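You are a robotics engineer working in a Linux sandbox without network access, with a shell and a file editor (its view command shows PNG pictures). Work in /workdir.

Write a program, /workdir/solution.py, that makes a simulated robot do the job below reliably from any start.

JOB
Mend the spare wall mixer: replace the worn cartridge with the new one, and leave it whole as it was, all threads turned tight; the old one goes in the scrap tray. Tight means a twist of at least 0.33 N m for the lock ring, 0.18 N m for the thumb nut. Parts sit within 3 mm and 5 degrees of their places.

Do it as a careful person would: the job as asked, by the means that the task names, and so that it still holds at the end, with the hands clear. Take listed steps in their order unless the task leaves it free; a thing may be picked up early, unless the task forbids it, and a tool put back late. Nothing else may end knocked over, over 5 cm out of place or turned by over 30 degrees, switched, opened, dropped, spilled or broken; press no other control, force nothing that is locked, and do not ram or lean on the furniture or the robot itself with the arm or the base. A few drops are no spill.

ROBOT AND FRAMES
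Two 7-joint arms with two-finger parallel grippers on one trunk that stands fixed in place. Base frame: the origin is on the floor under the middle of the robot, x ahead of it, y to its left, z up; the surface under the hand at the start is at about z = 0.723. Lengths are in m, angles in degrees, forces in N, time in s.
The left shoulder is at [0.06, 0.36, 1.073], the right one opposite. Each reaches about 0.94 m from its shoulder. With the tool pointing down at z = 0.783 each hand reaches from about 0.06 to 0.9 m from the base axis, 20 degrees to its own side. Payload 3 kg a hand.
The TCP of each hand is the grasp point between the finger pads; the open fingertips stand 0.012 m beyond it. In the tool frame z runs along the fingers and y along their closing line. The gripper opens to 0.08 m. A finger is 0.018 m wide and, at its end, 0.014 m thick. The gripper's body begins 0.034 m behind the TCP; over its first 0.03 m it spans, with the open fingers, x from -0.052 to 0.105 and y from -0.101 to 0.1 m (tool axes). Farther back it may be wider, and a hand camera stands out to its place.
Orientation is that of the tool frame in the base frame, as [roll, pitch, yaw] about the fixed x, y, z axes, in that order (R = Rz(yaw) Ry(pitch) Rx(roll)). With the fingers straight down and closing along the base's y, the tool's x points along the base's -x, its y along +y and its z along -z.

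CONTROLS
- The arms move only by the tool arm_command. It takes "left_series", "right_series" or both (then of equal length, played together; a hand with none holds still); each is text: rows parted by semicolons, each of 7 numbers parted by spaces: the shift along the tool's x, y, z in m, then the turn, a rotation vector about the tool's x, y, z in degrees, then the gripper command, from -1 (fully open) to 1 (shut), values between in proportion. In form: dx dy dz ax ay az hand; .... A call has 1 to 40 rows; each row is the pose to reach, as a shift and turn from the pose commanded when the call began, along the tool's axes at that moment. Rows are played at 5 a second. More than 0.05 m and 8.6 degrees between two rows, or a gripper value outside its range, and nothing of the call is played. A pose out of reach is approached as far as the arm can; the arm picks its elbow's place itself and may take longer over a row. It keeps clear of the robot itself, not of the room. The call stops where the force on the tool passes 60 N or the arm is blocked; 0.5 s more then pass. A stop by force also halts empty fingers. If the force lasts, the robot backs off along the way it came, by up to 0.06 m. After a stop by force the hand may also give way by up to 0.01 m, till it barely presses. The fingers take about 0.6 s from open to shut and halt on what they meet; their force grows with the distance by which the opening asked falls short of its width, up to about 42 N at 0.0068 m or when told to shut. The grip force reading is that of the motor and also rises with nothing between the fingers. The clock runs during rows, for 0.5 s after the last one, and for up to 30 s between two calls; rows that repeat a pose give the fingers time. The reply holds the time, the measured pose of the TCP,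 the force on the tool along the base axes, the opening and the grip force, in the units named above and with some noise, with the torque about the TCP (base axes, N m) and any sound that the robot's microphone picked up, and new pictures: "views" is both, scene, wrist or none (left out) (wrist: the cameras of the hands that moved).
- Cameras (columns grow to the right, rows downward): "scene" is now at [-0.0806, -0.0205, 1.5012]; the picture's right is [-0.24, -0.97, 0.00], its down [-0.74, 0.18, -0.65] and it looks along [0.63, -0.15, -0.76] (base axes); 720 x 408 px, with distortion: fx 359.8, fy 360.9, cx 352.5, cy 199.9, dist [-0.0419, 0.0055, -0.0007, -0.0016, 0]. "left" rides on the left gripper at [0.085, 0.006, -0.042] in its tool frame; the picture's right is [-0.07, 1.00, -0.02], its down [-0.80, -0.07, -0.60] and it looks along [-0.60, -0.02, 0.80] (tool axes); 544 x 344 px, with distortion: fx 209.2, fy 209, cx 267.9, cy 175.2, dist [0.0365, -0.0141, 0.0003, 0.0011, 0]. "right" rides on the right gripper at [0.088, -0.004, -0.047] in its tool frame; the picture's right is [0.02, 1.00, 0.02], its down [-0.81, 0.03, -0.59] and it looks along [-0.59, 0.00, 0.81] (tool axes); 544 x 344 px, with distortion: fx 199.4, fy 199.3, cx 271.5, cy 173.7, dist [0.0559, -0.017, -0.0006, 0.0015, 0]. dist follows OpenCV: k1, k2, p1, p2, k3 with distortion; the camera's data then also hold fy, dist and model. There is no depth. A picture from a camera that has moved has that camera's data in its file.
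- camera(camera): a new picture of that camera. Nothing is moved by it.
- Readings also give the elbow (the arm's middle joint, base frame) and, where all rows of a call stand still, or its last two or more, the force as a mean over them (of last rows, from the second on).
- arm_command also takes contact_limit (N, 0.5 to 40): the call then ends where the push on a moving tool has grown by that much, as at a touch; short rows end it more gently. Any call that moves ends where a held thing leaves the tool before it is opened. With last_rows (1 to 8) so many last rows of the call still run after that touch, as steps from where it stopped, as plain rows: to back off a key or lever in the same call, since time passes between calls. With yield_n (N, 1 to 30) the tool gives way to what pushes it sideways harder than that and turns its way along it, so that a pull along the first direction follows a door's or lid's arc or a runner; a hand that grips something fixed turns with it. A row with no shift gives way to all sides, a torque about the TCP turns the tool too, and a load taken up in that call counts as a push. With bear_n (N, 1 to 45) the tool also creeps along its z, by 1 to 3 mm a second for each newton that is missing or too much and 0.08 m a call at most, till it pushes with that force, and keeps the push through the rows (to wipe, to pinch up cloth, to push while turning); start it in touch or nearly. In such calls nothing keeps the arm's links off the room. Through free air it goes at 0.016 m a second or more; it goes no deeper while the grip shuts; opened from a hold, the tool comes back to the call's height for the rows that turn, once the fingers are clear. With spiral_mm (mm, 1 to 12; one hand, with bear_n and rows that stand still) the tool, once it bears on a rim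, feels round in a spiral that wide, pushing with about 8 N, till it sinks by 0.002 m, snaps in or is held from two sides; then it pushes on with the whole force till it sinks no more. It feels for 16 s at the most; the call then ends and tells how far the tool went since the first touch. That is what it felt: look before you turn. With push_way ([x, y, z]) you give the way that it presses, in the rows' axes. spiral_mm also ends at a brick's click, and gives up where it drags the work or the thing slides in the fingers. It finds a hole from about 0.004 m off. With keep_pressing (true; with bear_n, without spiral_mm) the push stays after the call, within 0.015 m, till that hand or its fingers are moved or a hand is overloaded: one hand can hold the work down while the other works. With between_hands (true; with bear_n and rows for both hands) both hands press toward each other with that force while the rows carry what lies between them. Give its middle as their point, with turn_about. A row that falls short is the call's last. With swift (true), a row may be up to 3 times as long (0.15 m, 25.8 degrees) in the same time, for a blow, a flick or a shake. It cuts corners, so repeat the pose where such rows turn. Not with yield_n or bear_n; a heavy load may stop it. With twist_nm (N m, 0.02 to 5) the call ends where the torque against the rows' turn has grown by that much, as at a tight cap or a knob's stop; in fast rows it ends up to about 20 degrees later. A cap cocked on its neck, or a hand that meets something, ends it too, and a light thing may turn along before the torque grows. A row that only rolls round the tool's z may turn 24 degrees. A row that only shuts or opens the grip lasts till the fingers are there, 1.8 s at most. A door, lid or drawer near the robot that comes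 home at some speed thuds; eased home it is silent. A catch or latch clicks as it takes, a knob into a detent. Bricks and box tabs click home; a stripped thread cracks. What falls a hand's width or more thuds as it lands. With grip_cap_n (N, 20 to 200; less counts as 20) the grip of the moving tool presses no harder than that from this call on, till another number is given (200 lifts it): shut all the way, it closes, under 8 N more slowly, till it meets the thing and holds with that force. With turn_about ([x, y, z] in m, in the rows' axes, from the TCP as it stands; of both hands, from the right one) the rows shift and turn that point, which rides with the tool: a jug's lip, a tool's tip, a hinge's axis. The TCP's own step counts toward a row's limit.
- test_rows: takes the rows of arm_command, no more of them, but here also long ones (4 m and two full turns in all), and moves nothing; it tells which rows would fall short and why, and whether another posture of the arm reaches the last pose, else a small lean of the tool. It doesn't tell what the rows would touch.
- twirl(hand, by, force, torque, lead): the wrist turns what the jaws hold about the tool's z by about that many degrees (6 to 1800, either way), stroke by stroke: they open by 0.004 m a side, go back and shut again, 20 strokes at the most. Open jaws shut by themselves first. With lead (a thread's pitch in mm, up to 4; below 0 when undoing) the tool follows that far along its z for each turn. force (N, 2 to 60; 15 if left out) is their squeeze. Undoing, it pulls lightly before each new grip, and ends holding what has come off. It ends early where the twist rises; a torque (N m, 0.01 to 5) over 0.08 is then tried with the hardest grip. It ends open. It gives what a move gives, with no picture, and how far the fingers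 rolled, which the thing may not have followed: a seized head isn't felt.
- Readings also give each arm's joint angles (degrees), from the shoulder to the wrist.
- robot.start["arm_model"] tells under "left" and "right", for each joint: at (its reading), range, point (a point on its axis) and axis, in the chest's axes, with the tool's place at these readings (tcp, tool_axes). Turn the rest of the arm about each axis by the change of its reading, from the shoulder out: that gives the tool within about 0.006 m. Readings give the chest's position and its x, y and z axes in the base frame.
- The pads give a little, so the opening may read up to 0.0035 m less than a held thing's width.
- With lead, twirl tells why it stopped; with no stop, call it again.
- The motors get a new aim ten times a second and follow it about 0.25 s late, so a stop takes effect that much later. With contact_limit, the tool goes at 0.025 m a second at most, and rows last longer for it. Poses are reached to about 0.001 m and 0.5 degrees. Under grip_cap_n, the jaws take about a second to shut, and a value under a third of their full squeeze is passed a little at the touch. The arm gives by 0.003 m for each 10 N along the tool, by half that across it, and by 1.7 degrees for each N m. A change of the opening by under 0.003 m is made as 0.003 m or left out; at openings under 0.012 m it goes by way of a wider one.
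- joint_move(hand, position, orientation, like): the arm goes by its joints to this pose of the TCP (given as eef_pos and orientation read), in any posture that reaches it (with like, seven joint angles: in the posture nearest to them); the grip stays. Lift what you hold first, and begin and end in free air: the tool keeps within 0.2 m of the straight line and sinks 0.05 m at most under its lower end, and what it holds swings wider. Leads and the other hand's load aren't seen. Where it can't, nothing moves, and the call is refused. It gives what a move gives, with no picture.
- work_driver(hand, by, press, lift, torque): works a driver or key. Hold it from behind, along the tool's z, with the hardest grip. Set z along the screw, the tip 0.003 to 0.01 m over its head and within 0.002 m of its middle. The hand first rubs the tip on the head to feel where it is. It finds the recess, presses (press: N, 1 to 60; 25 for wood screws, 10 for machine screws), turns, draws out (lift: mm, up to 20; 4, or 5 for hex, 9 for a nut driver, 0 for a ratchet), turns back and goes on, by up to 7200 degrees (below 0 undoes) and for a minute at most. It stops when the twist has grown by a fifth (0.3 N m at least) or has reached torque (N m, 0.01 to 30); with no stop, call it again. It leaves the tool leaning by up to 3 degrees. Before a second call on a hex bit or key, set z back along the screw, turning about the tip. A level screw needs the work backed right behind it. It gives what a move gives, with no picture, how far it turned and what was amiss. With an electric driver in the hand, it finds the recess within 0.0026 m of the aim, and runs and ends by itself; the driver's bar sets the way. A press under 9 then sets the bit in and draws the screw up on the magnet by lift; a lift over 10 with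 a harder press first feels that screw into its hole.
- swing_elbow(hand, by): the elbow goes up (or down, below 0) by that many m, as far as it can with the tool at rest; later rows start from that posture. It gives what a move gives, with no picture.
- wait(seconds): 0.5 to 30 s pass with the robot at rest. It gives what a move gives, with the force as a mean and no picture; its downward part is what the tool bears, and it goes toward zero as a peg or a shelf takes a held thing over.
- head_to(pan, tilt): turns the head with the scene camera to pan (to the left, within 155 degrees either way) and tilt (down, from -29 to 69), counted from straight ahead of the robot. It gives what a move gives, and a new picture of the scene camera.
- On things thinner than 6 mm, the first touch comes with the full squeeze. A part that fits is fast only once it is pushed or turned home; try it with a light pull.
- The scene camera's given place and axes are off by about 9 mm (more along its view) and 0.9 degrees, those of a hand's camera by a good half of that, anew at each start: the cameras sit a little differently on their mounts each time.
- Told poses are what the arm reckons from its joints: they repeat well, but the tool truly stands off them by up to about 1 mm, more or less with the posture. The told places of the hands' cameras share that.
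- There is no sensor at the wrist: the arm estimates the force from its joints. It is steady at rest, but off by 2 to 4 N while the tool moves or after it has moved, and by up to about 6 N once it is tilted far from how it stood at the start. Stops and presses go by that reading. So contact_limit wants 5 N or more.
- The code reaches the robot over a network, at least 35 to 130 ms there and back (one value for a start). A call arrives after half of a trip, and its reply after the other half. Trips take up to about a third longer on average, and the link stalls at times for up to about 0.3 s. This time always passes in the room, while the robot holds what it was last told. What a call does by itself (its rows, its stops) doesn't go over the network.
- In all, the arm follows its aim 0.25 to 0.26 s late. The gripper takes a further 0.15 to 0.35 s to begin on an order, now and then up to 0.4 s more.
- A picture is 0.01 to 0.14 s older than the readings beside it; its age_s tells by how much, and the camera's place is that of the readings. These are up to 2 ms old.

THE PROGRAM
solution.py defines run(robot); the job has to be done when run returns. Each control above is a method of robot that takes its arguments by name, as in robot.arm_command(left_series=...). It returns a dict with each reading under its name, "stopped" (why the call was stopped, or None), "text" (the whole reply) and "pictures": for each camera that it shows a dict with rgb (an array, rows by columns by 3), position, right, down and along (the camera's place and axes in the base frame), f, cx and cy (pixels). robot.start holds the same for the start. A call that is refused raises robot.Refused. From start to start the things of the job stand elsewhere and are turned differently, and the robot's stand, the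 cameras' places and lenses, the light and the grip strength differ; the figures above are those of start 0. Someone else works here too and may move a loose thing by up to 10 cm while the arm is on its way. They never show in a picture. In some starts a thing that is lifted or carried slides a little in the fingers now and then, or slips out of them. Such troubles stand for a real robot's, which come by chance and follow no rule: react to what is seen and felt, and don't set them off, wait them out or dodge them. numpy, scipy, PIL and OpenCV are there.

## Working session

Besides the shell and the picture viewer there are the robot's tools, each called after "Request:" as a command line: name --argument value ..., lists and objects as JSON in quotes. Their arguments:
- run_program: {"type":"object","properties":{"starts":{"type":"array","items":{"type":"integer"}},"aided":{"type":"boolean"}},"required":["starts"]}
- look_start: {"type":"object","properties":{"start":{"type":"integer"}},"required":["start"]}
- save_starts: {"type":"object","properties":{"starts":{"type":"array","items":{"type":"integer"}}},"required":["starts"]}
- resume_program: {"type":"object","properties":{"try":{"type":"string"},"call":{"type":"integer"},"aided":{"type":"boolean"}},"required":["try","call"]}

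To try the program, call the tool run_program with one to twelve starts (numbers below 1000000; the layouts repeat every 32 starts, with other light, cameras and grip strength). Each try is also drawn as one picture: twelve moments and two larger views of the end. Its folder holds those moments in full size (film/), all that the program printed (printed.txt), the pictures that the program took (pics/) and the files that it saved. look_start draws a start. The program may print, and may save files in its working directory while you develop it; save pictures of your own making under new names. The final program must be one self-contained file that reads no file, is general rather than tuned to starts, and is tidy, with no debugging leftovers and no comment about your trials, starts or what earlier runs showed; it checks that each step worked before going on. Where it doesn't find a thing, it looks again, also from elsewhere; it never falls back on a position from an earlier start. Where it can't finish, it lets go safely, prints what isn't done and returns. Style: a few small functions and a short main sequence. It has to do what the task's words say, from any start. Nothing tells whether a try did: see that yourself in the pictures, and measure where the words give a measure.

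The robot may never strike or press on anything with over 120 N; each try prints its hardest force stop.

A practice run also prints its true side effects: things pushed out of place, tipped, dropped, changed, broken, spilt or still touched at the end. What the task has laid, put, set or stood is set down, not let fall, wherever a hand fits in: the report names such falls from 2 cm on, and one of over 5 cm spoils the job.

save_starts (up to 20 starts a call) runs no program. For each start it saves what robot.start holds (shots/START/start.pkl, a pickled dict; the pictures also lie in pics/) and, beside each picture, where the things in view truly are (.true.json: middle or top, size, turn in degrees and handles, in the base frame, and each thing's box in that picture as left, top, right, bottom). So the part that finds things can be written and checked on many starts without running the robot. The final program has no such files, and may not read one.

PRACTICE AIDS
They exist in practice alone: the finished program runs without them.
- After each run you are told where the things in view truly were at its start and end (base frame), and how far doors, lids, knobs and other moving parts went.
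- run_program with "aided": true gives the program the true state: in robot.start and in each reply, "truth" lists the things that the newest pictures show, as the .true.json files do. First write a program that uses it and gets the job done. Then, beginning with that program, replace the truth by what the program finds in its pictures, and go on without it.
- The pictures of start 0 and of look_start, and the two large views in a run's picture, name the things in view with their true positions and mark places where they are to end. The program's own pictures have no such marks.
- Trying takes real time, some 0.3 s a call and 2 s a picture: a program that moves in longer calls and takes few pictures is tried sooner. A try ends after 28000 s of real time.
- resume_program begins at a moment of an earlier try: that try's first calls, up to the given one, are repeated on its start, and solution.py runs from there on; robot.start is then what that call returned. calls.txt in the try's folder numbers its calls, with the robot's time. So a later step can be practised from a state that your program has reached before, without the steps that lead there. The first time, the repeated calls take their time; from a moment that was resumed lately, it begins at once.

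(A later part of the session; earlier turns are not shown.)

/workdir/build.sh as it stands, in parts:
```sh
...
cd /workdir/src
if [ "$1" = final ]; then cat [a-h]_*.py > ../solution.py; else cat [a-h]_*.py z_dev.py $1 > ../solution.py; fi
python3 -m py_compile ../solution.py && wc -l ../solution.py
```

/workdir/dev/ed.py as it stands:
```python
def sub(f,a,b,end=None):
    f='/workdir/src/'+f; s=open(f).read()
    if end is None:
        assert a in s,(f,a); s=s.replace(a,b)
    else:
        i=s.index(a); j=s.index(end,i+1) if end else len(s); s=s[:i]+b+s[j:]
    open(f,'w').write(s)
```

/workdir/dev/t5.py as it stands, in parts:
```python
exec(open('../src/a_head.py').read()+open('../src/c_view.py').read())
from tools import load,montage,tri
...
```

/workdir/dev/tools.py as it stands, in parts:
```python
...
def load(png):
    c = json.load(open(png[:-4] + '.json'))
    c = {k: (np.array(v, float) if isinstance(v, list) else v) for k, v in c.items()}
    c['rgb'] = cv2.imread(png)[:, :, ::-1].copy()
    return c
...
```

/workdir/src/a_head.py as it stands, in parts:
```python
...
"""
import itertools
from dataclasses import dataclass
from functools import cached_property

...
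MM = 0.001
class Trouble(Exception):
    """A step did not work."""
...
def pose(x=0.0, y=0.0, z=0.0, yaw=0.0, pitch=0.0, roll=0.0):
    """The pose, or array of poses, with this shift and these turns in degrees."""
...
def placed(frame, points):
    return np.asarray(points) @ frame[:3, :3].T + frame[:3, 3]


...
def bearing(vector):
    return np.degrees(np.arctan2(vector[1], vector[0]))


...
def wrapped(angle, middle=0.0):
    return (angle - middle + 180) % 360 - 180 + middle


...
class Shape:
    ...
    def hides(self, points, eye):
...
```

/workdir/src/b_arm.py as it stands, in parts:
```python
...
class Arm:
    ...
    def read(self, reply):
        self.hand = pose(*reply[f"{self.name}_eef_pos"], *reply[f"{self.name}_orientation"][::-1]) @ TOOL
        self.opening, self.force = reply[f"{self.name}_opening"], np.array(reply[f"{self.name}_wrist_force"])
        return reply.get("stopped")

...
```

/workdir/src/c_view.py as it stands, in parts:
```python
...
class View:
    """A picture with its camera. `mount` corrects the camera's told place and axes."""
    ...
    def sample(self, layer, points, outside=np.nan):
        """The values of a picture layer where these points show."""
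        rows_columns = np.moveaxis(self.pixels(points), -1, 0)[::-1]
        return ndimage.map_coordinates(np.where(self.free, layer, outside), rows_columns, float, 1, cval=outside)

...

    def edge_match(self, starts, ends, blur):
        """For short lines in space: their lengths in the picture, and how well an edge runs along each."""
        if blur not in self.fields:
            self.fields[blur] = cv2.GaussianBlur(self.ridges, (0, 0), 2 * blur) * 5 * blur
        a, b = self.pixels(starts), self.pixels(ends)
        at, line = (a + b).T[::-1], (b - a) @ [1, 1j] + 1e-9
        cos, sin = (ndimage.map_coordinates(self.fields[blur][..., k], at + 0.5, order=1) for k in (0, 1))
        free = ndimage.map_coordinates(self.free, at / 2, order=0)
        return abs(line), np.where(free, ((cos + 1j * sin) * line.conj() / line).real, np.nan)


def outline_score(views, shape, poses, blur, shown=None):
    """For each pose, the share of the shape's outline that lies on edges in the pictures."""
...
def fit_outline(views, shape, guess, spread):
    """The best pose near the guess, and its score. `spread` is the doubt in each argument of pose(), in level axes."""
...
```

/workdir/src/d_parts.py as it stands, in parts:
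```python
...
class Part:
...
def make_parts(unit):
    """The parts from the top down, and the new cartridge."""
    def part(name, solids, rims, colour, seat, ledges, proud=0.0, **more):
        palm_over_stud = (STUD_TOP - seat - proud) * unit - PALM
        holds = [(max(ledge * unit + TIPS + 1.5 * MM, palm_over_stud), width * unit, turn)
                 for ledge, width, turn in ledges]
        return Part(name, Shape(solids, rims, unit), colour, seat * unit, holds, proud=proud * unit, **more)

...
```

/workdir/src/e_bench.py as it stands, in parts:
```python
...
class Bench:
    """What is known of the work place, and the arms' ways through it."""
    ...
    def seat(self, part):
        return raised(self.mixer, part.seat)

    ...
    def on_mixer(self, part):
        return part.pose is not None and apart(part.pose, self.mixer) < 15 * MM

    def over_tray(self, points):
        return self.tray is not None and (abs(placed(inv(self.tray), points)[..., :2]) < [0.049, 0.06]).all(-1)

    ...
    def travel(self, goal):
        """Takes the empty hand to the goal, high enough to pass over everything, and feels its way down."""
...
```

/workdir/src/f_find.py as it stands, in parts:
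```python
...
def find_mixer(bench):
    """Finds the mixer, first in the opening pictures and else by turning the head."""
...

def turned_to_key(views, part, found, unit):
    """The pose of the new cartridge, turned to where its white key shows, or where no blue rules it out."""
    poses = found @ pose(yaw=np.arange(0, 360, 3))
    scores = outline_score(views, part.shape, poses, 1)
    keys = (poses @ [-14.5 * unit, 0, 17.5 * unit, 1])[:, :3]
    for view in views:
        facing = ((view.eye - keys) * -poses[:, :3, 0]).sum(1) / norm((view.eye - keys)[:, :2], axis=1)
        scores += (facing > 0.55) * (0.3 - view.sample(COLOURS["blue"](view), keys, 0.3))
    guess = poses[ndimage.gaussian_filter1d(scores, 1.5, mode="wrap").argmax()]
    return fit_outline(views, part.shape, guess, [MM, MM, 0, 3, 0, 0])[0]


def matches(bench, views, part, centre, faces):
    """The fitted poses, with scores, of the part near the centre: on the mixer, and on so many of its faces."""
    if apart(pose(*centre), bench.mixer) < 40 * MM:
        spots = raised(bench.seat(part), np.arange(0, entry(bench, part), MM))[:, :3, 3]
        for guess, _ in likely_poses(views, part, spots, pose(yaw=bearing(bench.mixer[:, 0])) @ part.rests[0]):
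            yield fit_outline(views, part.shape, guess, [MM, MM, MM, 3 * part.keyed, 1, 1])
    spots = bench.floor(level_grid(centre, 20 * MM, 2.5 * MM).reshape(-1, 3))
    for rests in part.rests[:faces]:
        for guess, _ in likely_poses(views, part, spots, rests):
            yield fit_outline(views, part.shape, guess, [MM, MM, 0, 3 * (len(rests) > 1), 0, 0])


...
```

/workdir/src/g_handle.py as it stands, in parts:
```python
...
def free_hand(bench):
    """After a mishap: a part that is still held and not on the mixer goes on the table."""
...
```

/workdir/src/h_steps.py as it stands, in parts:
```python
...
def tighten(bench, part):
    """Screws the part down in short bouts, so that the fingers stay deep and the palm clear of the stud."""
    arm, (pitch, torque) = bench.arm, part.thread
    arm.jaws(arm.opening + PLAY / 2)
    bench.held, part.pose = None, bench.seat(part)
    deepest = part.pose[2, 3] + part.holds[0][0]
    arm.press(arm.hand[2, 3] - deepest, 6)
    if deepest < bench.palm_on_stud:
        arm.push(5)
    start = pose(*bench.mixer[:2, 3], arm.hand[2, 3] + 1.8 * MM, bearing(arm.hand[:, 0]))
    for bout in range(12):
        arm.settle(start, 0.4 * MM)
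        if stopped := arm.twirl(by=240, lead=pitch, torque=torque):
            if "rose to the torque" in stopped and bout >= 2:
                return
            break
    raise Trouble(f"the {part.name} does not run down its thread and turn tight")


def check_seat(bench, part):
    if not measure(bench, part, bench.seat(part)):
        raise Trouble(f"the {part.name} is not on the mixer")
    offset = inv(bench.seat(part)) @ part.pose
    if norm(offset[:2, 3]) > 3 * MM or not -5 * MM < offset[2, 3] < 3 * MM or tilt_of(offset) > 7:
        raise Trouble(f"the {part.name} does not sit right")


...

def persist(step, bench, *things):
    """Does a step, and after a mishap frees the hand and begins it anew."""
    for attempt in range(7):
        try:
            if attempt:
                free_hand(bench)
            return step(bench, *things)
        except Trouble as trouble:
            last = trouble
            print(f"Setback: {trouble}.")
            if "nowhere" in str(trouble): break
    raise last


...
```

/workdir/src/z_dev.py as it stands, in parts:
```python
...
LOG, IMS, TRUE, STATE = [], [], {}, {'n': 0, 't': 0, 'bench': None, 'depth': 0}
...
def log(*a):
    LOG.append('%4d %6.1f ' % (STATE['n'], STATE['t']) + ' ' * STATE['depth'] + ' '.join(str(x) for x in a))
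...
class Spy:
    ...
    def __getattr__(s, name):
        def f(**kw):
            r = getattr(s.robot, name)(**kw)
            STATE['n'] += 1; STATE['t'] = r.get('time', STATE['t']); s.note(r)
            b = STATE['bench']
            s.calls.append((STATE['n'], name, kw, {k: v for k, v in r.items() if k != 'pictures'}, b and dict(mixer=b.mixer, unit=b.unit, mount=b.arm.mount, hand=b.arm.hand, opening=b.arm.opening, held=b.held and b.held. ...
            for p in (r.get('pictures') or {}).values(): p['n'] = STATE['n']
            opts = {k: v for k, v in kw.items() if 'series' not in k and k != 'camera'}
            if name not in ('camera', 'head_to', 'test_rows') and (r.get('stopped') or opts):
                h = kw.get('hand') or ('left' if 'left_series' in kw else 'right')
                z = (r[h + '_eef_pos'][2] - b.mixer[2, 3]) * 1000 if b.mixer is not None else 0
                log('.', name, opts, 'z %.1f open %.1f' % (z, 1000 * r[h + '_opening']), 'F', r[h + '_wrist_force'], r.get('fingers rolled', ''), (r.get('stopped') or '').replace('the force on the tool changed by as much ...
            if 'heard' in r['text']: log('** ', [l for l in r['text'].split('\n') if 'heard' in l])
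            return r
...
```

View /workdir/dev/m1.png

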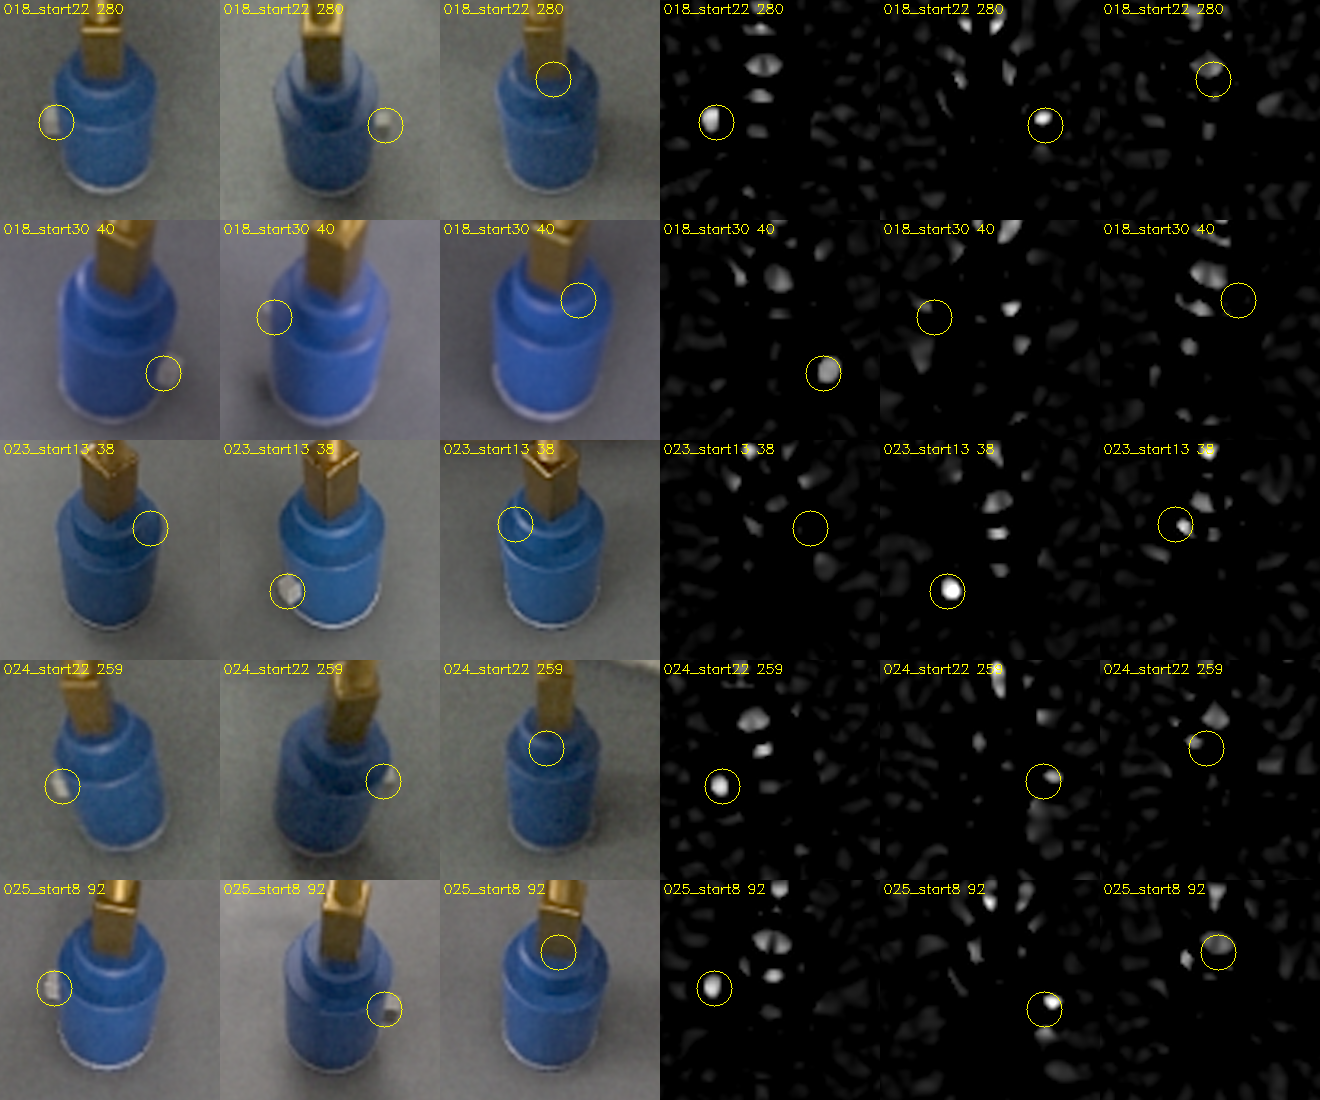

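```bash
cd /workdir/dev && python3 - <<'EOF'
from ed import sub
sub('f_find.py','def turned_to_key','''def turned_to_key(views, part, found, unit):
    """The pose of the new cartridge, turned to where its key shows as a pale spot."""
    poses = found @ pose(yaw=np.arange(0, 360, 3))
    scores = outline_score(views, part.shape, poses, 1)
    keys = (poses @ [-14.3 * unit, 0, 18.5 * unit, 1])[:, :3]
    for view in views:
        hidden = part.shape.hides(placed(inv(found), keys + 0.03 * (view.eye - keys)), placed(inv(found), view.eye))
        scores += ~hidden * (view.sample(view.pale_spots(), keys, 0.01) - 0.01)
    return fit_outline(views, part.shape, poses[scores.argmax()], [MM, MM, 0, 3, 0, 0])[0]


''','def matches')
sub('c_view.py','    def edge_match','''    def pale_spots(self):
        """How far each pixel is the middle of a small spot that is paler than all around it."""
        level = np.log(self.rgb[..., 0] + 20)
        xx, xy, yy = (ndimage.gaussian_filter(level, 2.2, order) for order in ((0, 2), (1, 1), (2, 0)))
        return ndimage.gaussian_filter(np.maximum(0, -xx - yy - np.hypot(xx - yy, 2 * xy)), 1.5) * 5

    def edge_match''')
EOF
cat > t_key5.py <<'EOF'
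exec(open('/workdir/dev/off.py').read())
import warnings; warnings.simplefilter('ignore')
cases=pickle.load(open('keycases2.pkl','rb'))
for name,n,unit,vs,T,found in cases:
    if name=='018_start3' and n>220: continue
    views=[View(*v) for v in vs]; part=make_parts(unit)[-1]
    poses = found @ pose(yaw=np.arange(0, 360, 3))
    s0 = outline_score(views, part.shape, poses, 1); scores=s0.copy()
    keys = (poses @ [-14.3 * unit, 0, 18.5 * unit, 1])[:, :3]
    for view in views:
        hidden = part.shape.hides(placed(inv(found), keys + 0.03 * (view.eye - keys)), placed(inv(found), view.eye))
        scores += ~hidden * (view.sample(view.pale_spots(), keys, 0.01) - 0.01)
    err=wrapped(np.array([bearing(p[:,0]) for p in poses])-bearing(T[:,0]))
    r=turned_to_key(views,part,found,unit)
    print(name,n,'err %.0f -> %.0f margin %.3f (outline only %.0f, %.3f)'%(err[scores.argmax()],wrapped(bearing(r[:,0])-bearing(T[:,0])),scores[abs(err)<8].max()-scores[abs(err)>20].max(),err[s0.argmax()],s0[abs(err)<8].max()-s0[abs(err)>20].max()))
EOF
time python3 t_key5.py
```

```text
016_start0 32 err 2 -> 0 margin 0.413 (outline only 2, 0.020)
016_start1 50 err -4 -> 0 margin 0.393 (outline only 2, 0.008)
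016_start15 28 err 1 -> 0 margin 0.511 (outline only 1, 0.021)
016_start22 52 err 4 -> 0 margin 0.111 (outline only 172, -0.005)
016_start22 214 err 1 -> 0 margin 0.126 (outline only 178, -0.006)
016_start30 29 err 3 -> 4 margin 0.135 (outline only 3, 0.004)
016_start8 30 err -2 -> -1 margin 0.469 (outline only -2, 0.013)
018_start0 41 err 2 -> 1 margin 0.364 (outline only 2, 0.010)
018_start15 38 err 1 -> -0 margin 0.424 (outline only 1, 0.010)
018_start15 193 err -2 -> -2 margin 0.405 (outline only -2, 0.002)
018_start22 56 err 1 -> -3 margin 0.091 (outline only -98, -0.010)
018_start22 68 err 1 -> -2 margin 0.131 (outline only -92, -0.010)
018_start22 77 err 1 -> -1 margin 0.112 (outline only 172, -0.011)
018_start22 243 err 1 -> -3 margin 0.136 (outline only -92, -0.008)
018_start22 252 err 1 -> -1 margin 0.114 (outline only -92, -0.007)
018_start22 280 err 4 -> 2 margin 0.203 (outline only -98, -0.008)
018_start22 289 err 4 -> 2 margin 0.211 (outline only -104, -0.013)
018_start22 298 err 4 -> 2 margin 0.206 (outline only -104, -0.003)
018_start22 305 err 1 -> -2 margin 0.172 (outline only 85, -0.015)
018_start22 314 err 4 -> 0 margin 0.268 (outline only 85, -0.008)
018_start22 321 err 4 -> 1 margin 0.186 (outline only 85, -0.005)
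018_start3 39 err 1 -> 2 margin 0.177 (outline only 1, 0.011)
018_start3 194 err 1 -> 1 margin 0.165 (outline only 1, 0.007)
018_start3 219 err 0 -> -1 margin 0.243 (outline only 0, 0.002)
018_start30 40 err 3 -> 4 margin 0.144 (outline only 3, 0.008)
018_start8 40 err -2 -> -1 margin 0.457 (outline only 1, 0.020)
022_start0 42 err 2 -> -3 margin 0.325 (outline only 5, 0.010)
022_start15 38 err -2 -> 1 margin 0.430 (outline only 1, 0.007)
022_start15 228 err -2 -> 0 margin 0.398 (outline only -83, -0.001)
022_start22 70 err 4 -> -1 margin 0.149 (outline only -92, -0.004)
022_start22 292 err 4 -> -0 margin 0.174 (outline only 91, -0.003)
022_start22 323 err 0 -> 1 margin 0.213 (outline only 3, 0.006)
022_start22 349 err -3 -> -1 margin 0.397 (outline only 0, 0.012)
022_start3 39 err 1 -> 2 margin 0.145 (outline only 1, 0.002)
022_start3 230 err 1 -> 3 margin 0.198 (outline only 1, 0.012)
022_start3 257 err -2 -> 4 margin 0.311 (outline only 4, 0.008)
022_start30 40 err 3 -> 4 margin 0.156 (outline only 3, 0.007)
022_start8 40 err -2 -> -0 margin 0.424 (outline only 1, 0.013)
022_start8 237 err -2 -> -0 margin 0.509 (outline only 1, 0.023)
023_start0 41 err 2 -> -1 margin 0.344 (outline only -1, 0.014)
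023_start1 71 err -7 -> 1 margin 0.315 (outline only 5, 0.009)
023_start13 38 err 2 -> -1 margin 0.277 (outline only -1, 0.011)
023_start22 69 err 1 -> -2 margin 0.151 (outline only -92, -0.004)
023_start30 38 err 0 -> 3 margin 0.126 (outline only 3, 0.007)
023_start8 40 err -2 -> -0 margin 0.439 (outline only 1, 0.024)
024_start22 69 err 1 -> -2 margin 0.145 (outline only -2, 0.001)
024_start22 259 err 4 -> -1 margin 0.206 (outline only 91, -0.004)
024_start22 272 err 4 -> 1 margin 0.160 (outline only 91, -0.004)
024_start22 300 err 0 -> -3 margin 0.203 (outline only -3, 0.003)
024_start22 323 err -3 -> -2 margin 0.364 (outline only -3, 0.007)
024_start8 40 err 1 -> 1 margin 0.447 (outline only 1, 0.015)
024_start8 245 err 1 -> 1 margin 0.434 (outline only 1, 0.024)
025_start8 7 err 1 -> 1 margin 0.542 (outline only 1, 0.029)
025_start8 92 err 8 -> 8 margin 0.274 (outline only -172, -0.000)
real	1m8.792s
user	2m7.506s
sys	0m0.382s
```

```bash
cd /workdir && W=230 dev/lg 024_start8 236 600 | grep -v "FIT" | head -120; tail -30 runs/024_start8/printed.txt; ls runs/024_start8
```

```text
 238 578.4 measure -> MEASURED worn cartridge [67.3 -279.5 4. 14.5 0. 0. ] tilt 0 TRUE@238 [65.7 -279.6 5.2] yaw 20 tilt 0 
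 238 578.4 fit new cartridge
 245 591.8 measure -> MEASURED new cartridge [13.8 -184.8 0. -66.7 0. 0. ] tilt 0 TRUE@245 [13.1 -183.7 1.2] yaw -68 tilt 0 
 245 591.8 choose_grip -> right [13.8 -184.8 61.2 -66.7 0. 0. ] w 9.1 
 250 602.6 . {10} z 61.5 open 29.1 F [-1.0, -0.9, 0.9] 
 254 606.0 grasp -> opening 9.2 
 254 606.0 insert new cartridge
 257 612.5 fit_mixer -> True [729.6, -135.39, 727.63, -14.47] s 1.135 mount [-2.5 5.3 -4.7 -7.3 -5.6 -1.3] 
 261 617.5 . {7} z 151.7 open 9.2 F [-0.4, -0.2, -0.1] TOUCH
 262 627.8 . {'bear_n': 8, 'spiral_mm': 3} z 133.0 open 9.0 F [-0.6, -0.2, 0.6] it sank and bears again, or is held from two sides; 
 263 629.1 . {7} z 132.7 open 9.0 F [0.9, -0.1, -0.7] TOUCH
 277 639.8 push 132.7 -1,-1,3 | 132.4 -2,-0,8 | 130.9 -0,-0,9 | 130.9 -1,-1,13 | 130.9 -2,-1,17 | 130.8 -2,-2,22 | 130.8 -3,-2,25 | 130.8 -4,-1,30 | 130.8 -2,-2,32 | 130.8 -3,-1,37 | 130.7 -4,-1,40 | 130.7 -3,-1,45 | 130.7 -2,-1,4
 279 641.5 . {6} z 128.9 open 19.0 F [-1.0, -1.1, 0.9] 
 290 658.1 measure -> MEASURED new cartridge [0.5 -1.1 70.3 -1.1 -0. -0.4] tilt 0 TRUE@290 [-0.4 -0.7 70.4] yaw 0 tilt 0 
 290 658.1 fit lock ring
 292 665.7 . {12} z 69.6 open 80.1 F [0.0, -0.5, 0.7] 
 299 675.6 measure -> MEASURED lock ring [-160.1 -161.2 0. 14.5 0. 0. ] tilt 0 TRUE@299 [-159.5 -160.6 1.4] yaw 107 tilt 0 
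 299 675.6 choose_grip -> right [-160.1 -161.2 31. 14.5 0. 0. ] w 46.9 
 304 681.8 . {10} z 31.5 open 66.9 F [-1.2, 1.2, -0.1] 
 308 686.0 grasp -> opening 46.8 
 308 686.0 insert lock ring
 311 693.7 fit_mixer -> True [729.52, -136.3, 727.48, -14.47] s 1.135 mount [-2.5 5.3 -4.7 -7.3 -5.6 -1.3] 
 315 704.1 . {7} z 120.4 open 46.5 F [-0.7, -0.6, 0.5] TOUCH
 317 706.8 . {6} z 117.8 open 56.6 F [1.4, -1.3, 0.6] TOUCH
 319 708.5 push 117.8 1,-1,6 | 117.8 1,-1,1
 323 730.0 . twirl {'force': 40, 'by': 240, 'lead': 1.5, 'torque': 0.5} z 119.5 open 70.6 F [1.0, -0.7, 0.5] 240.0 
 327 752.6 . twirl {'force': 40, 'by': 240, 'lead': 1.5, 'torque': 0.5} z 118.4 open 70.3 F [-0.7, 0.4, -0.3] 240.0 
 331 775.5 . twirl {'force': 40, 'by': 240, 'lead': 1.5, 'torque': 0.5} z 117.8 open 70.3 F [-0.7, -0.2, -0.2] 240.0 
 333 796.6 . twirl {'force': 40, 'by': 240, 'lead': 1.5, 'torque': 0.5} z 119.1 open 70.3 F [-1.3, -0.9, 0.9] 240.0 
 335 818.0 . twirl {'force': 40, 'by': 240, 'lead': 1.5, 'torque': 0.5} z 118.5 open 70.3 F [-0.7, 0.0, -0.2] 240.0 
 339 836.2 . twirl {'force': 40, 'by': 240, 'lead': 1.5, 'torque': 0.5} z 118.9 open 70.3 F [-0.8, 0.8, -0.3] 30.0 the twist at the wrist rose to the torque asked for
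 341 838.3 . {6} z 117.4 open 80.1 F [-0.1, 0.3, 1.2] 
 352 855.8 measure -> MEASURED lock ring [-1. -0.5 80.8 -0. 1.7 -0.8] tilt 2 TRUE@352 [0.4 0.4 83.5] yaw -66 tilt 0 
 352 855.8 fit cover sleeve
 355 865.4 . {12} z 76.4 open 80.1 F [-0.9, -0.2, 0.3] 
 362 875.4 measure -> MEASURED cover sleeve [-160.6 180.8 0. 14.5 0. 0. ] tilt 0 TRUE@362 [-159.8 181.1 1.5] yaw -1 tilt 0 
 362 875.4 choose_grip -> right [-160.6 180.8 39.2 29.5 0. 0. ] w 56.2 
 367 882.3 . {10} z 38.7 open 75.9 F [-0.8, 0.2, 1.0] 
 371 886.2 grasp -> opening 56.0 
 371 886.2 insert cover sleeve
 374 894.3 fit_mixer -> True [728.93, -136.1, 727.57, -14.47] s 1.135 mount [-2.5 5.3 -4.7 -7.3 -5.6 -1.3] 
 378 905.6 . {7} z 119.6 open 56.0 F [-0.6, -0.5, 1.4] TOUCH
 380 907.7 . {6} z 117.5 open 66.1 F [-0.6, -0.3, 1.5] 
 391 926.3 measure -> MEASURED cover sleeve [0.2 -0.2 79.6 -0. -1.2 -0.2] tilt 1 TRUE@391 [0. 0.1 80.4] yaw -30 tilt 0 
 391 926.3 fit lever
 393 934.6 . {12} z 63.5 open 79.8 F [-0.7, -0.1, 1.5] 
 400 944.7 measure -> MEASURED lever [-160.1 -39.8 0. -0.4 0. 0. ] tilt 0 TRUE@400 [-198.3 -39.7 1.4] yaw -1 tilt 0 (6s)
 400 944.7 choose_grip -> right [-160.1 -39.8 16.9 -0.4 0. 0. ] w 29.5 
 406 958.5 . {10} z 17.2 open 49.8 F [-1.2, -0.1, 0.3] 
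 408 960.4 grasp -> opening 29.1 
 408 960.4 insert lever
 411 967.1 fit_mixer -> True [729.22, -136.08, 727.5, -14.47] s 1.135 mount [-2.5 5.3 -4.7 -7.3 -5.6 -1.3] 
 415 975.0 . {7} z 134.0 open 29.1 F [-1.8, -0.5, 1.5] TOUCH
 417 977.1 . {6} z 132.0 open 39.2 F [-1.0, 1.0, 1.5] 
 428 994.2 measure -> MEASURED lever [1.1 -0.4 117. -0.1 -2.7 -1.8] tilt 3 TRUE@428 [-37.3 -0.3 114.5] yaw 0 tilt 3 (7s)
 428 994.2 fit thumb nut
 430 1008.0 . {12} z 61.2 open 79.8 F [-1.7, 1.0, 0.2] 
 436 1017.4 . {12} z 106.6 open 79.8 F [0.1, 0.8, -0.2] 
 441 1022.6 . {12} z 106.2 open 79.8 F [-0.3, 0.1, 0.0] 
 443 1023.4 measure -> MEASURED thumb nut [-159.6 60.5 0. 14.5 0. 0. ] tilt 0 TRUE@443 [-159.6 61.2 1.5] yaw 0 tilt 0 
 443 1023.4 choose_grip -> right [-159.6 60.5 16.9 29.5 0. 0. ] w 26.1 
 445 1028.3 . {12} z 51.7 open 79.8 F [-1.0, 1.0, 0.8] 
 451 1034.4 . {10} z 16.6 open 45.9 F [-0.8, 0.3, 0.2] 
 454 1037.0 grasp -> opening 25.8 
 454 1037.0 insert thumb nut
 457 1043.9 fit_mixer -> True [729.27, -135.97, 727.82, -14.47] s 1.135 mount [-2.5 5.3 -4.7 -7.3 -5.6 -1.3] 
 461 1048.9 . {7} z 161.0 open 25.8 F [-0.1, 0.5, 1.0] TOUCH
 463 1050.8 . {6} z 157.5 open 35.8 F [-0.4, 1.0, 1.7] 
 466 1070.8 . twirl {'force': 40, 'by': 240, 'lead': 1.0, 'torque': 0.3} z 159.0 open 40.9 F [-0.5, 1.0, 0.3] 240.0 
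 468 1091.5 . twirl {'force': 40, 'by': 240, 'lead': 1.0, 'torque': 0.3} z 158.6 open 38.6 F [-0.8, -0.6, 0.8] 240.0 
 471 1113.1 . twirl {'force': 40, 'by': 240, 'lead': 1.0, 'torque': 0.3} z 159.3 open 40.9 F [-1.2, -0.3, 0.1] 240.0 
 475 1135.5 . twirl {'force': 40, 'by': 240, 'lead': 1.0, 'torque': 0.3} z 158.9 open 40.9 F [-1.2, 0.2, -0.1] 240.0 
 477 1156.4 . twirl {'force': 40, 'by': 240, 'lead': 1.0, 'torque': 0.3} z 158.9 open 38.9 F [-0.6, -0.1, 0.2] 240.0 
 480 1178.1 . twirl {'force': 40, 'by': 240, 'lead': 1.0, 'torque': 0.3} z 158.9 open 40.6 F [-0.3, 1.4, 0.7] 240.0 
 483 1204.4 . twirl {'force': 40, 'by': 240, 'lead': 1.0, 'torque': 0.3} z 159.5 open 40.6 F [-0.9, 0.9, 0.0] 62.0 the twist at the wrist rose to the torque asked for
 485 1206.3 . {6} z 157.0 open 50.7 F [-0.8, 0.4, 0.5] 
 496 1222.0 measure -> MEASURED thumb nut [0.3 -0.6 138.9 0. 0.1 -0.9] tilt 1 TRUE@496 [0.7 0.2 141.2] yaw -106 tilt 0 
 498 1228.7 END thumb nut seat 139.9 TRUE@498 [0.7 0.2 141.2] yaw -106 tilt 0
 498 1228.7 END lever seat 117.2 TRUE@498 [-36.4 -0.1 118.2] yaw -1 tilt 0
 498 1228.7 END cover sleeve seat 79.8 TRUE@498 [-0.3 -0.1 80.2] yaw -30 tilt 0
 498 1228.7 END lock ring seat 82.8 TRUE@390 [0.7 0.2 83.2] yaw -66 tilt 0
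 498 1228.7 END worn cartridge seat 69.8 TRUE@498 [65.6 -279.5 5.2] yaw 20 tilt 0
 498 1228.7 END new cartridge seat 69.8 TRUE@498 [-0.3 -0.1 70.2] yaw 0 tilt 0
calls 498 time 1228.7 cpu 48
calls.pkl
calls.txt
film
film.png
fits0.jpg
fits1.jpg
log.txt
pics
printed.txt
solution.py
```

```bash
cd /workdir/dev && python3 - <<'EOF'
from ed import sub
sub('h_steps.py','arm.hand[2, 3] + 1.8 * MM','arm.hand[2, 3] + 2.1 * MM')
sub('h_steps.py','def persist','''def persist(step, bench, *things, tries=6):
    """Does a step, and after a mishap frees the hand and begins it anew."""
    for attempt in range(1, tries + 1):
        try:
            if attempt > 1:
                free_hand(bench)
            return step(bench, *things)
        except (Trouble, bench.robot.Refused) as trouble:
            if attempt == tries:
                raise Trouble(trouble) from trouble
            print(f"Setback: {trouble}.")


def take_stock(bench):
    find_mixer(bench)
    *fitted, new = bench.parts = make_parts(bench.unit)
    for part in fitted:
        part.pose = bench.seat(part)
    new.trace = placed(bench.mixer, [0, -0.1, 0])
    persist(find_tray, bench, tries=2)
    persist(locate, bench, new, tries=2)


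def mend(bench):
    nut, lever, sleeve, ring, worn, new = bench.parts
    for part in nut, lever, sleeve, ring:
        persist(take_off, bench, part)
    persist(scrap, bench, worn)
    for part in new, ring, sleeve, lever, nut:
        persist(fit, bench, part)
    persist(scrap, bench, worn)
    check_seat(bench, lever)
    if abs(bearing((inv(bench.mixer) @ lever.pose)[:, 0])) > 4.3:
        raise Trouble("the lever stands askew")


def withdraw(bench):
    if bench.mixer is not None:
        bench.travel(bench.arm.home)


def give_up(bench, trouble):
    print(f"The mixer is not mended: {trouble}.")
    with suppress(Trouble):
        persist(free_hand, bench, tries=2)
    for part in bench.parts:
        worn = part.name == "worn cartridge"
        if part.pose is None or not (bench.over_tray(part.middle) if worn else bench.on_mixer(part)):
            print(f"The {part.name} is not in its place.")


def run(robot):
    bench = Bench(robot)
    try:
        take_stock(bench)
        persist(mend, bench, tries=2)
        print("The mixer is mended, and the worn cartridge is in the scrap tray.")
    except (Trouble, robot.Refused) as trouble:
        give_up(bench, trouble)
    with suppress(Trouble):
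        persist(withdraw, bench, tries=2)
''','')
sub('a_head.py','import itertools\n','import itertools\nfrom contextlib import suppress\n')
sub('z_dev.py',"            r = getattr(s.robot, name)(**kw)\n","            if STATE['n'] > 1300 and name != 'head_to': raise RuntimeError('too many calls')\n            r = getattr(s.robot, name)(**kw)\n")
EOF
cd /workdir && ./build.sh
```

```text
1258 ../solution.py
```

Request:
run_program --starts '[2,4,5,6,9,10,12,14,16,17,20,21]' --aided true

```text
start 2: the program ran to its end; ended at 1359 s after 574 calls; force stops 0; side effects: none; picture: runs/026_start2/film.png
truly, at the start (base frame, m): new cartridge middle [0.681, -0.104, 0.763], turned -5.0 degrees; cover sleeve middle [0.674, 0.071, 0.813], turned -95.0 degrees; mixer lever middle [0.64, 0.074, 0.84], turned -95.0 degrees; thumb nut middle [0.674, 0.071, 0.859], turned -95.0 degrees; scrap top [0.649, -0.27, 0.73], turned -97.0 degrees; scrap tray middle [0.649, -0.27, 0.739], turned -97.0 degrees
truly, at the end (base frame, m): cover sleeve middle [0.674, 0.071, 0.813], turned -95.0 degrees; mixer lever middle [0.641, 0.074, 0.84], turned -95.0 degrees; thumb nut middle [0.674, 0.071, 0.859], turned 164.0 degrees; worn cartridge middle [0.64, -0.268, 0.767], turned -127.0 degrees; scrap top [0.649, -0.27, 0.73], turned -97.0 degrees
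The mixer is mended, and the worn cartridge is in the scrap tray.
calls 574 time 1358.9 cpu 57

start 4: the program ran to its end; ended at 2902 s after 1303 calls; force stops 0; side effects: none; picture: runs/026_start4/film.png
truly, at the start (base frame, m): new cartridge middle [0.544, -0.114, 0.764], turned -6.0 degrees; cover sleeve middle [0.66, 0.028, 0.818], turned -101.0 degrees; mixer lever middle [0.624, 0.036, 0.848], turned -101.0 degrees; thumb nut middle [0.66, 0.028, 0.868], turned -101.0 degrees; scrap top [0.678, -0.175, 0.728], turned 2.0 degrees; scrap tray middle [0.678, -0.175, 0.738], turned 2.0 degrees
truly, at the end (base frame, m): new cartridge middle [0.487, -0.02, 0.764], turned -12.0 degrees; cover sleeve middle [0.708, 0.263, 0.741], turned -101.0 degrees; mixer lever middle [0.471, 0.087, 0.735], turned -101.0 degrees; thumb nut middle [0.546, 0.174, 0.733], turned -97.0 degrees; worn cartridge middle [0.699, -0.189, 0.768], turned -106.0 degrees; scrap top [0.678, -0.176, 0.728], turned 2.0 degrees; scrap tray middle [0.678, -0.176, 0.738], turned 2.0 degrees; leaflet middle [0.995, -0.051, 0.864], turned -101.0 degrees
Setback: the worn cartridge does not get to its place.
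Setback: the hand met something on its way down.
Setback: the hand met something on its way down.
Setback: the worn cartridge is nowhere to be seen.
Setback: row 1 steps farther than a row can; nothing moved.
Setback: the hand met something on its way down.
                                  ^^^^^^^^^^^^^^^^^^^^^^^^^^^^^^^^^^^^
RuntimeError: too many calls

calls 1302 time 2902.1 cpu 574

start 5: the program ran to its end; ended at 917 s after 463 calls; force stops 0; side effects: none; picture: runs/026_start5/film.png
truly, at the start (base frame, m): new cartridge middle [0.611, 0.115, 0.756], turned -5.0 degrees; cover sleeve middle [0.656, 0.275, 0.811], turned -86.0 degrees; mixer lever middle [0.619, 0.272, 0.841], turned -86.0 degrees; thumb nut middle [0.656, 0.275, 0.861], turned -86.0 degrees; scrap top [0.663, -0.051, 0.72], turned -68.0 degrees; scrap tray middle [0.663, -0.051, 0.729], turned -68.0 degrees
truly, at the end (base frame, m): new cartridge middle [0.655, 0.274, 0.823], turned -86.0 degrees; cover sleeve middle [0.641, 0.514, 0.734], turned -86.0 degrees; mixer lever middle [0.469, 0.421, 0.727], turned -86.0 degrees; lock ring middle [0.656, 0.275, 0.814], turned -6.0 degrees; thumb nut middle [0.493, 0.324, 0.725], turned -86.0 degrees; worn cartridge middle [0.66, -0.053, 0.76], turned -83.0 degrees; scrap top [0.663, -0.051, 0.72], turned -68.0 degrees; scrap tray middle [0.663, -0.051, 0.729], turned -68.0 degrees
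Setback: the left arm falls short.
Setback: row 1 steps farther than a row can; nothing moved.
Setback: row 1 steps farther than a row can; nothing moved.
Setback: row 1 steps farther than a row can; nothing moved.
Setback: row 1 steps farther than a row can; nothing moved.
Setback: row 1 steps farther than a row can; nothing moved.
Setback: row 1 steps farther than a row can; nothing moved.
Setback: row 1 steps farther than a row can; nothing moved.
Setback: row 1 steps farther than a row can; nothing moved.
Setback: row 1 steps farther than a row can; nothing moved.
Setback: row 1 steps farther than a row can; nothing moved.
The mixer is not mended: row 1 steps farther than a row can; nothing moved.
The thumb nut is not in its place.
The lever is not in its place.
The cover sleeve is not in its place.
calls 452 time 917.4 cpu 30

start 6: the program ran to its end; ended at 2606 s after 1302 calls; force stops 0; side effects: none; picture: runs/026_start6/film.png
truly, at the start (base frame, m): new cartridge middle [0.531, -0.08, 0.764], turned -36.0 degrees; cover sleeve middle [0.651, 0.119, 0.819], turned -85.0 degrees; mixer lever middle [0.614, 0.116, 0.849], turned -85.0 degrees; thumb nut middle [0.651, 0.119, 0.87], turned 78.0 degrees; scrap top [0.728, -0.156, 0.728], turned 176.0 degrees; scrap tray middle [0.728, -0.156, 0.737], turned 176.0 degrees
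truly, at the end (base frame, m): new cartridge middle [0.649, 0.119, 0.831], turned -85.0 degrees; cover sleeve middle [0.651, 0.119, 0.819], turned -84.0 degrees; mixer lever middle [0.46, 0.262, 0.735], turned -84.0 degrees; thumb nut middle [0.487, 0.163, 0.734], turned 82.0 degrees; worn cartridge middle [0.72, -0.156, 0.768], turned -93.0 degrees; scrap top [0.728, -0.156, 0.728], turned 176.0 degrees; leaflet middle [0.96, 0.02, 0.852], turned -103.0 degrees; scrap tray middle [0.728, -0.156, 0.737], turned 176.0 degrees
Setback: the part slipped out of the fingers.
Setback: the cover sleeve is not on the mixer.
Setback: there is no way to take the cover sleeve and put it down.
Setback: the cover sleeve is nowhere to be seen.
Setback: there is no way to take the cover sleeve and put it down.
Setback: there is no way to take the cover sleeve and put it down.
Setback: there is no way to take the cover sleeve and put it down.
                                  ^^^^^^^^^^^^^^^^^^^^^^^^^^^^^^^^^^^^
RuntimeError: too many calls

calls 1302 time 2606.3 cpu 337

start 9: the program ran to its end; ended at 1389 s after 651 calls; force stops 1, the hardest at 71 N; side effects: none; picture: runs/026_start9/film.png
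truly, at the start (base frame, m): new cartridge middle [0.554, 0.141, 0.757], turned 0.0 degrees; cover sleeve middle [0.725, 0.175, 0.807], turned -92.0 degrees; mixer lever middle [0.691, 0.176, 0.834], turned -92.0 degrees; thumb nut middle [0.725, 0.175, 0.854], turned -160.0 degrees; scrap top [0.708, -0.158, 0.724], turned -88.0 degrees; scrap tray middle [0.708, -0.158, 0.734], turned -88.0 degrees
truly, at the end (base frame, m): cover sleeve middle [0.725, 0.175, 0.807], turned -92.0 degrees; mixer lever middle [0.692, 0.176, 0.835], turned -93.0 degrees; thumb nut middle [0.725, 0.175, 0.853], turned -60.0 degrees; worn cartridge middle [0.705, -0.16, 0.761], turned -102.0 degrees; scrap top [0.708, -0.158, 0.724], turned -88.0 degrees
Setback: the part slipped out of the fingers.
Setback: the worn cartridge did not come away.
Setback: the worn cartridge did not come away.
Setback: the worn cartridge did not come away.
Setback: the worn cartridge did not come away.
The mixer is mended, and the worn cartridge is in the scrap tray.
calls 651 time 1388.7 cpu 62

start 10: the program ran to its end; ended at 792 s after 416 calls; force stops 0; side effects: none; picture: runs/026_start10/film.png
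truly, at the start (base frame, m): new cartridge middle [0.546, 0.136, 0.761], turned -23.0 degrees; cover sleeve middle [0.643, 0.295, 0.817], turned -82.0 degrees; mixer lever middle [0.605, 0.289, 0.847], turned -82.0 degrees; thumb nut middle [0.643, 0.295, 0.868], turned -82.0 degrees; scrap top [0.709, -0.051, 0.723], turned -68.0 degrees
truly, at the end (base frame, m): new cartridge middle [0.642, 0.294, 0.829], turned -81.0 degrees; cover sleeve middle [0.605, 0.55, 0.738], turned -82.0 degrees; mixer lever middle [0.421, 0.443, 0.731], turned -82.0 degrees; lock ring middle [0.643, 0.295, 0.82], turned -93.0 degrees; thumb nut middle [0.475, 0.331, 0.729], turned -80.0 degrees; worn cartridge middle [0.704, -0.052, 0.765], turned -83.0 degrees; scrap top [0.709, -0.051, 0.723], turned -68.0 degrees
Setback: the left arm falls short.
Setback: row 1 steps farther than a row can; nothing moved.
Setback: row 1 steps farther than a row can; nothing moved.
Setback: row 1 steps farther than a row can; nothing moved.
Setback: row 1 steps farther than a row can; nothing moved.
Setback: row 1 steps farther than a row can; nothing moved.
Setback: row 1 steps farther than a row can; nothing moved.
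Setback: row 1 steps farther than a row can; nothing moved.
Setback: row 1 steps farther than a row can; nothing moved.
Setback: row 1 steps farther than a row can; nothing moved.
Setback: row 1 steps farther than a row can; nothing moved.
The mixer is not mended: row 1 steps farther than a row can; nothing moved.
The thumb nut is not in its place.
The lever is not in its place.
The cover sleeve is not in its place.
calls 405 time 792.5 cpu 27

start 12: the program ran to its end; ended at 902 s after 467 calls; force stops 0; side effects: none; picture: runs/026_start12/film.png
truly, at the start (base frame, m): new cartridge middle [0.491, 0.239, 0.75], turned 11.0 degrees; cover sleeve middle [0.669, 0.349, 0.805], turned -76.0 degrees; mixer lever middle [0.633, 0.34, 0.834], turned -76.0 degrees; thumb nut middle [0.669, 0.349, 0.854], turned -76.0 degrees; scrap top [0.736, 0.099, 0.714], turned -74.0 degrees; scrap tray middle [0.736, 0.099, 0.724], turned -74.0 degrees
truly, at the end (base frame, m): new cartridge middle [0.668, 0.348, 0.817], turned -77.0 degrees; cover sleeve middle [0.448, 0.5, 0.728], turned -76.0 degrees; mixer lever middle [0.577, 0.573, 0.721], turned -76.0 degrees; lock ring middle [0.669, 0.349, 0.809], turned -16.0 degrees; thumb nut middle [0.514, 0.394, 0.72], turned -77.0 degrees; worn cartridge middle [0.733, 0.096, 0.754], turned -73.0 degrees; scrap top [0.737, 0.099, 0.714], turned -74.0 degrees; scrap tray middle [0.737, 0.099, 0.724], turned -74.0 degrees; leaflet middle [0.978, 0.419, 0.852], turned -78.0 degrees
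Setback: the part slipped out of the fingers.
Setback: the left arm falls short.
Setback: row 1 steps farther than a row can; nothing moved.
Setback: row 1 steps farther than a row can; nothing moved.
Setback: row 1 steps farther than a row can; nothing moved.
Setback: row 1 steps farther than a row can; nothing moved.
Setback: row 1 steps farther than a row can; nothing moved.
Setback: row 1 steps farther than a row can; nothing moved.
Setback: row 1 steps farther than a row can; nothing moved.
Setback: row 1 steps farther than a row can; nothing moved.
Setback: row 1 steps farther than a row can; nothing moved.
The mixer is not mended: row 1 steps farther than a row can; nothing moved.
The thumb nut is not in its place.
The lever is not in its place.
The cover sleeve is not in its place.
calls 457 time 902.3 cpu 36

start 14: the program ran to its end; ended at 1323 s after 568 calls; force stops 0; side effects: none; picture: runs/026_start14/film.png
truly, at the start (base frame, m): new cartridge middle [0.71, -0.13, 0.76], turned -47.0 degrees; cover sleeve middle [0.721, 0.106, 0.815], turned -87.0 degrees; mixer lever middle [0.684, 0.103, 0.845], turned -87.0 degrees; thumb nut middle [0.721, 0.106, 0.865], turned -87.0 degrees; scrap top [0.737, -0.222, 0.724], turned -86.0 degrees; scrap tray middle [0.737, -0.222, 0.733], turned -86.0 degrees
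truly, at the end (base frame, m): cover sleeve middle [0.721, 0.106, 0.815], turned -87.0 degrees; mixer lever middle [0.685, 0.103, 0.845], turned -87.0 degrees; thumb nut middle [0.721, 0.106, 0.865], turned -7.0 degrees; worn cartridge middle [0.733, -0.226, 0.764], turned -87.0 degrees; scrap top [0.737, -0.222, 0.724], turned -86.0 degrees
The mixer is mended, and the worn cartridge is in the scrap tray.
calls 568 time 1323.3 cpu 61

start 16: the program ran to its end; ended at 1061 s after 480 calls; force stops 0; side effects: none; picture: runs/026_start16/film.png
truly, at the start (base frame, m): new cartridge middle [0.644, -0.005, 0.752], turned -106.0 degrees; cover sleeve middle [0.687, 0.232, 0.802], turned -77.0 degrees; mixer lever middle [0.653, 0.224, 0.828], turned -77.0 degrees; thumb nut middle [0.687, 0.232, 0.849], turned -94.0 degrees; scrap top [0.752, 0.02, 0.719], turned -9.0 degrees; scrap tray middle [0.752, 0.02, 0.728], turned -9.0 degrees
truly, at the end (base frame, m): cover sleeve middle [0.687, 0.231, 0.802], turned -77.0 degrees; mixer lever middle [0.654, 0.224, 0.829], turned -78.0 degrees; thumb nut middle [0.687, 0.232, 0.848], turned 90.0 degrees; worn cartridge middle [0.748, 0.019, 0.756], turned -69.0 degrees; scrap top [0.753, 0.02, 0.719], turned -9.0 degrees
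The mixer is mended, and the worn cartridge is in the scrap tray.
calls 480 time 1061.3 cpu 53

start 17: the program ran to its end; ended at 1256 s after 513 calls; force stops 0; side effects: none; picture: runs/026_start17/film.png
truly, at the start (base frame, m): new cartridge middle [0.534, -0.05, 0.769], turned -109.0 degrees; cover sleeve middle [0.694, 0.078, 0.821], turned -100.0 degrees; mixer lever middle [0.658, 0.084, 0.85], turned -100.0 degrees; thumb nut middle [0.694, 0.078, 0.87], turned -12.0 degrees; scrap top [0.676, -0.234, 0.734], turned 124.0 degrees; scrap tray middle [0.676, -0.234, 0.744], turned 124.0 degrees
truly, at the end (base frame, m): cover sleeve middle [0.695, 0.078, 0.821], turned -101.0 degrees; mixer lever middle [0.659, 0.085, 0.85], turned -102.0 degrees; thumb nut middle [0.694, 0.078, 0.87], turned -58.0 degrees; worn cartridge middle [0.671, -0.232, 0.773], turned -117.0 degrees; scrap top [0.677, -0.234, 0.734], turned 124.0 degrees
The mixer is mended, and the worn cartridge is in the scrap tray.
calls 513 time 1255.9 cpu 57

start 20: the program ran to its end; ended at 1346 s after 578 calls; force stops 0; side effects: none; picture: runs/026_start20/film.png
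truly, at the start (base frame, m): new cartridge middle [0.772, -0.027, 0.753], turned -1.0 degrees; cover sleeve middle [0.73, 0.141, 0.806], turned -98.0 degrees; mixer lever middle [0.694, 0.146, 0.834], turned -98.0 degrees; thumb nut middle [0.73, 0.141, 0.854], turned 22.0 degrees; scrap top [0.743, -0.117, 0.718], turned -47.0 degrees; scrap tray middle [0.743, -0.117, 0.728], turned -47.0 degrees
truly, at the end (base frame, m): cover sleeve middle [0.731, 0.141, 0.805], turned -97.0 degrees; mixer lever middle [0.695, 0.146, 0.834], turned -99.0 degrees; thumb nut middle [0.73, 0.141, 0.854], turned 80.0 degrees; worn cartridge middle [0.737, -0.115, 0.757], turned -106.0 degrees; scrap top [0.743, -0.117, 0.718], turned -47.0 degrees
The mixer is mended, and the worn cartridge is in the scrap tray.
calls 578 time 1346.3 cpu 64

start 21: the program ran to its end; ended at 2067 s after 979 calls; force stops 4, the hardest at 75 N; side effects: none; picture: runs/026_start21/film.png
truly, at the start (base frame, m): new cartridge middle [0.709, -0.032, 0.755], turned 44.0 degrees; cover sleeve middle [0.708, 0.144, 0.812], turned -83.0 degrees; mixer lever middle [0.67, 0.14, 0.842], turned -83.0 degrees; thumb nut middle [0.708, 0.144, 0.863], turned -83.0 degrees; scrap top [0.739, -0.19, 0.718], turned -102.0 degrees; scrap tray middle [0.739, -0.19, 0.728], turned -102.0 degrees
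truly, at the end (base frame, m): new cartridge middle [0.706, 0.144, 0.824], turned -84.0 degrees; cover sleeve middle [0.709, 0.144, 0.811], turned -83.0 degrees; mixer lever middle [0.571, 0.047, 0.725], turned -82.0 degrees; lock ring middle [0.708, 0.144, 0.81], turned 140.0 degrees; thumb nut middle [0.544, 0.186, 0.724], turned -83.0 degrees; worn cartridge middle [0.729, -0.19, 0.759], turned -87.0 degrees; scrap top [0.739, -0.19, 0.718], turned -102.0 degrees
Setback: the cover sleeve is not on the mixer.
Setback: there is no way to take the cover sleeve and put it down.
Setback: there is no way to take the cover sleeve and put it down.
Setback: there is no way to take the cover sleeve and put it down.
Setback: there is no way to take the cover sleeve and put it down.
Setback: there is no way to take the cover sleeve and put it down.
Setback: something stopped the left arm.
Setback: the part slipped out of the fingers.
Setback: something stopped the left arm.
Setback: the part slipped out of the fingers.
Setback: the part slipped out of the fingers.
The mixer is not mended: something stopped the left arm.
The thumb nut is not in its place.
The lever is not in its place.
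The cover sleeve is not in its place.
The lock ring is not in its place.
The new cartridge is not in its place.
calls 979 time 2066.4 cpu 293
```

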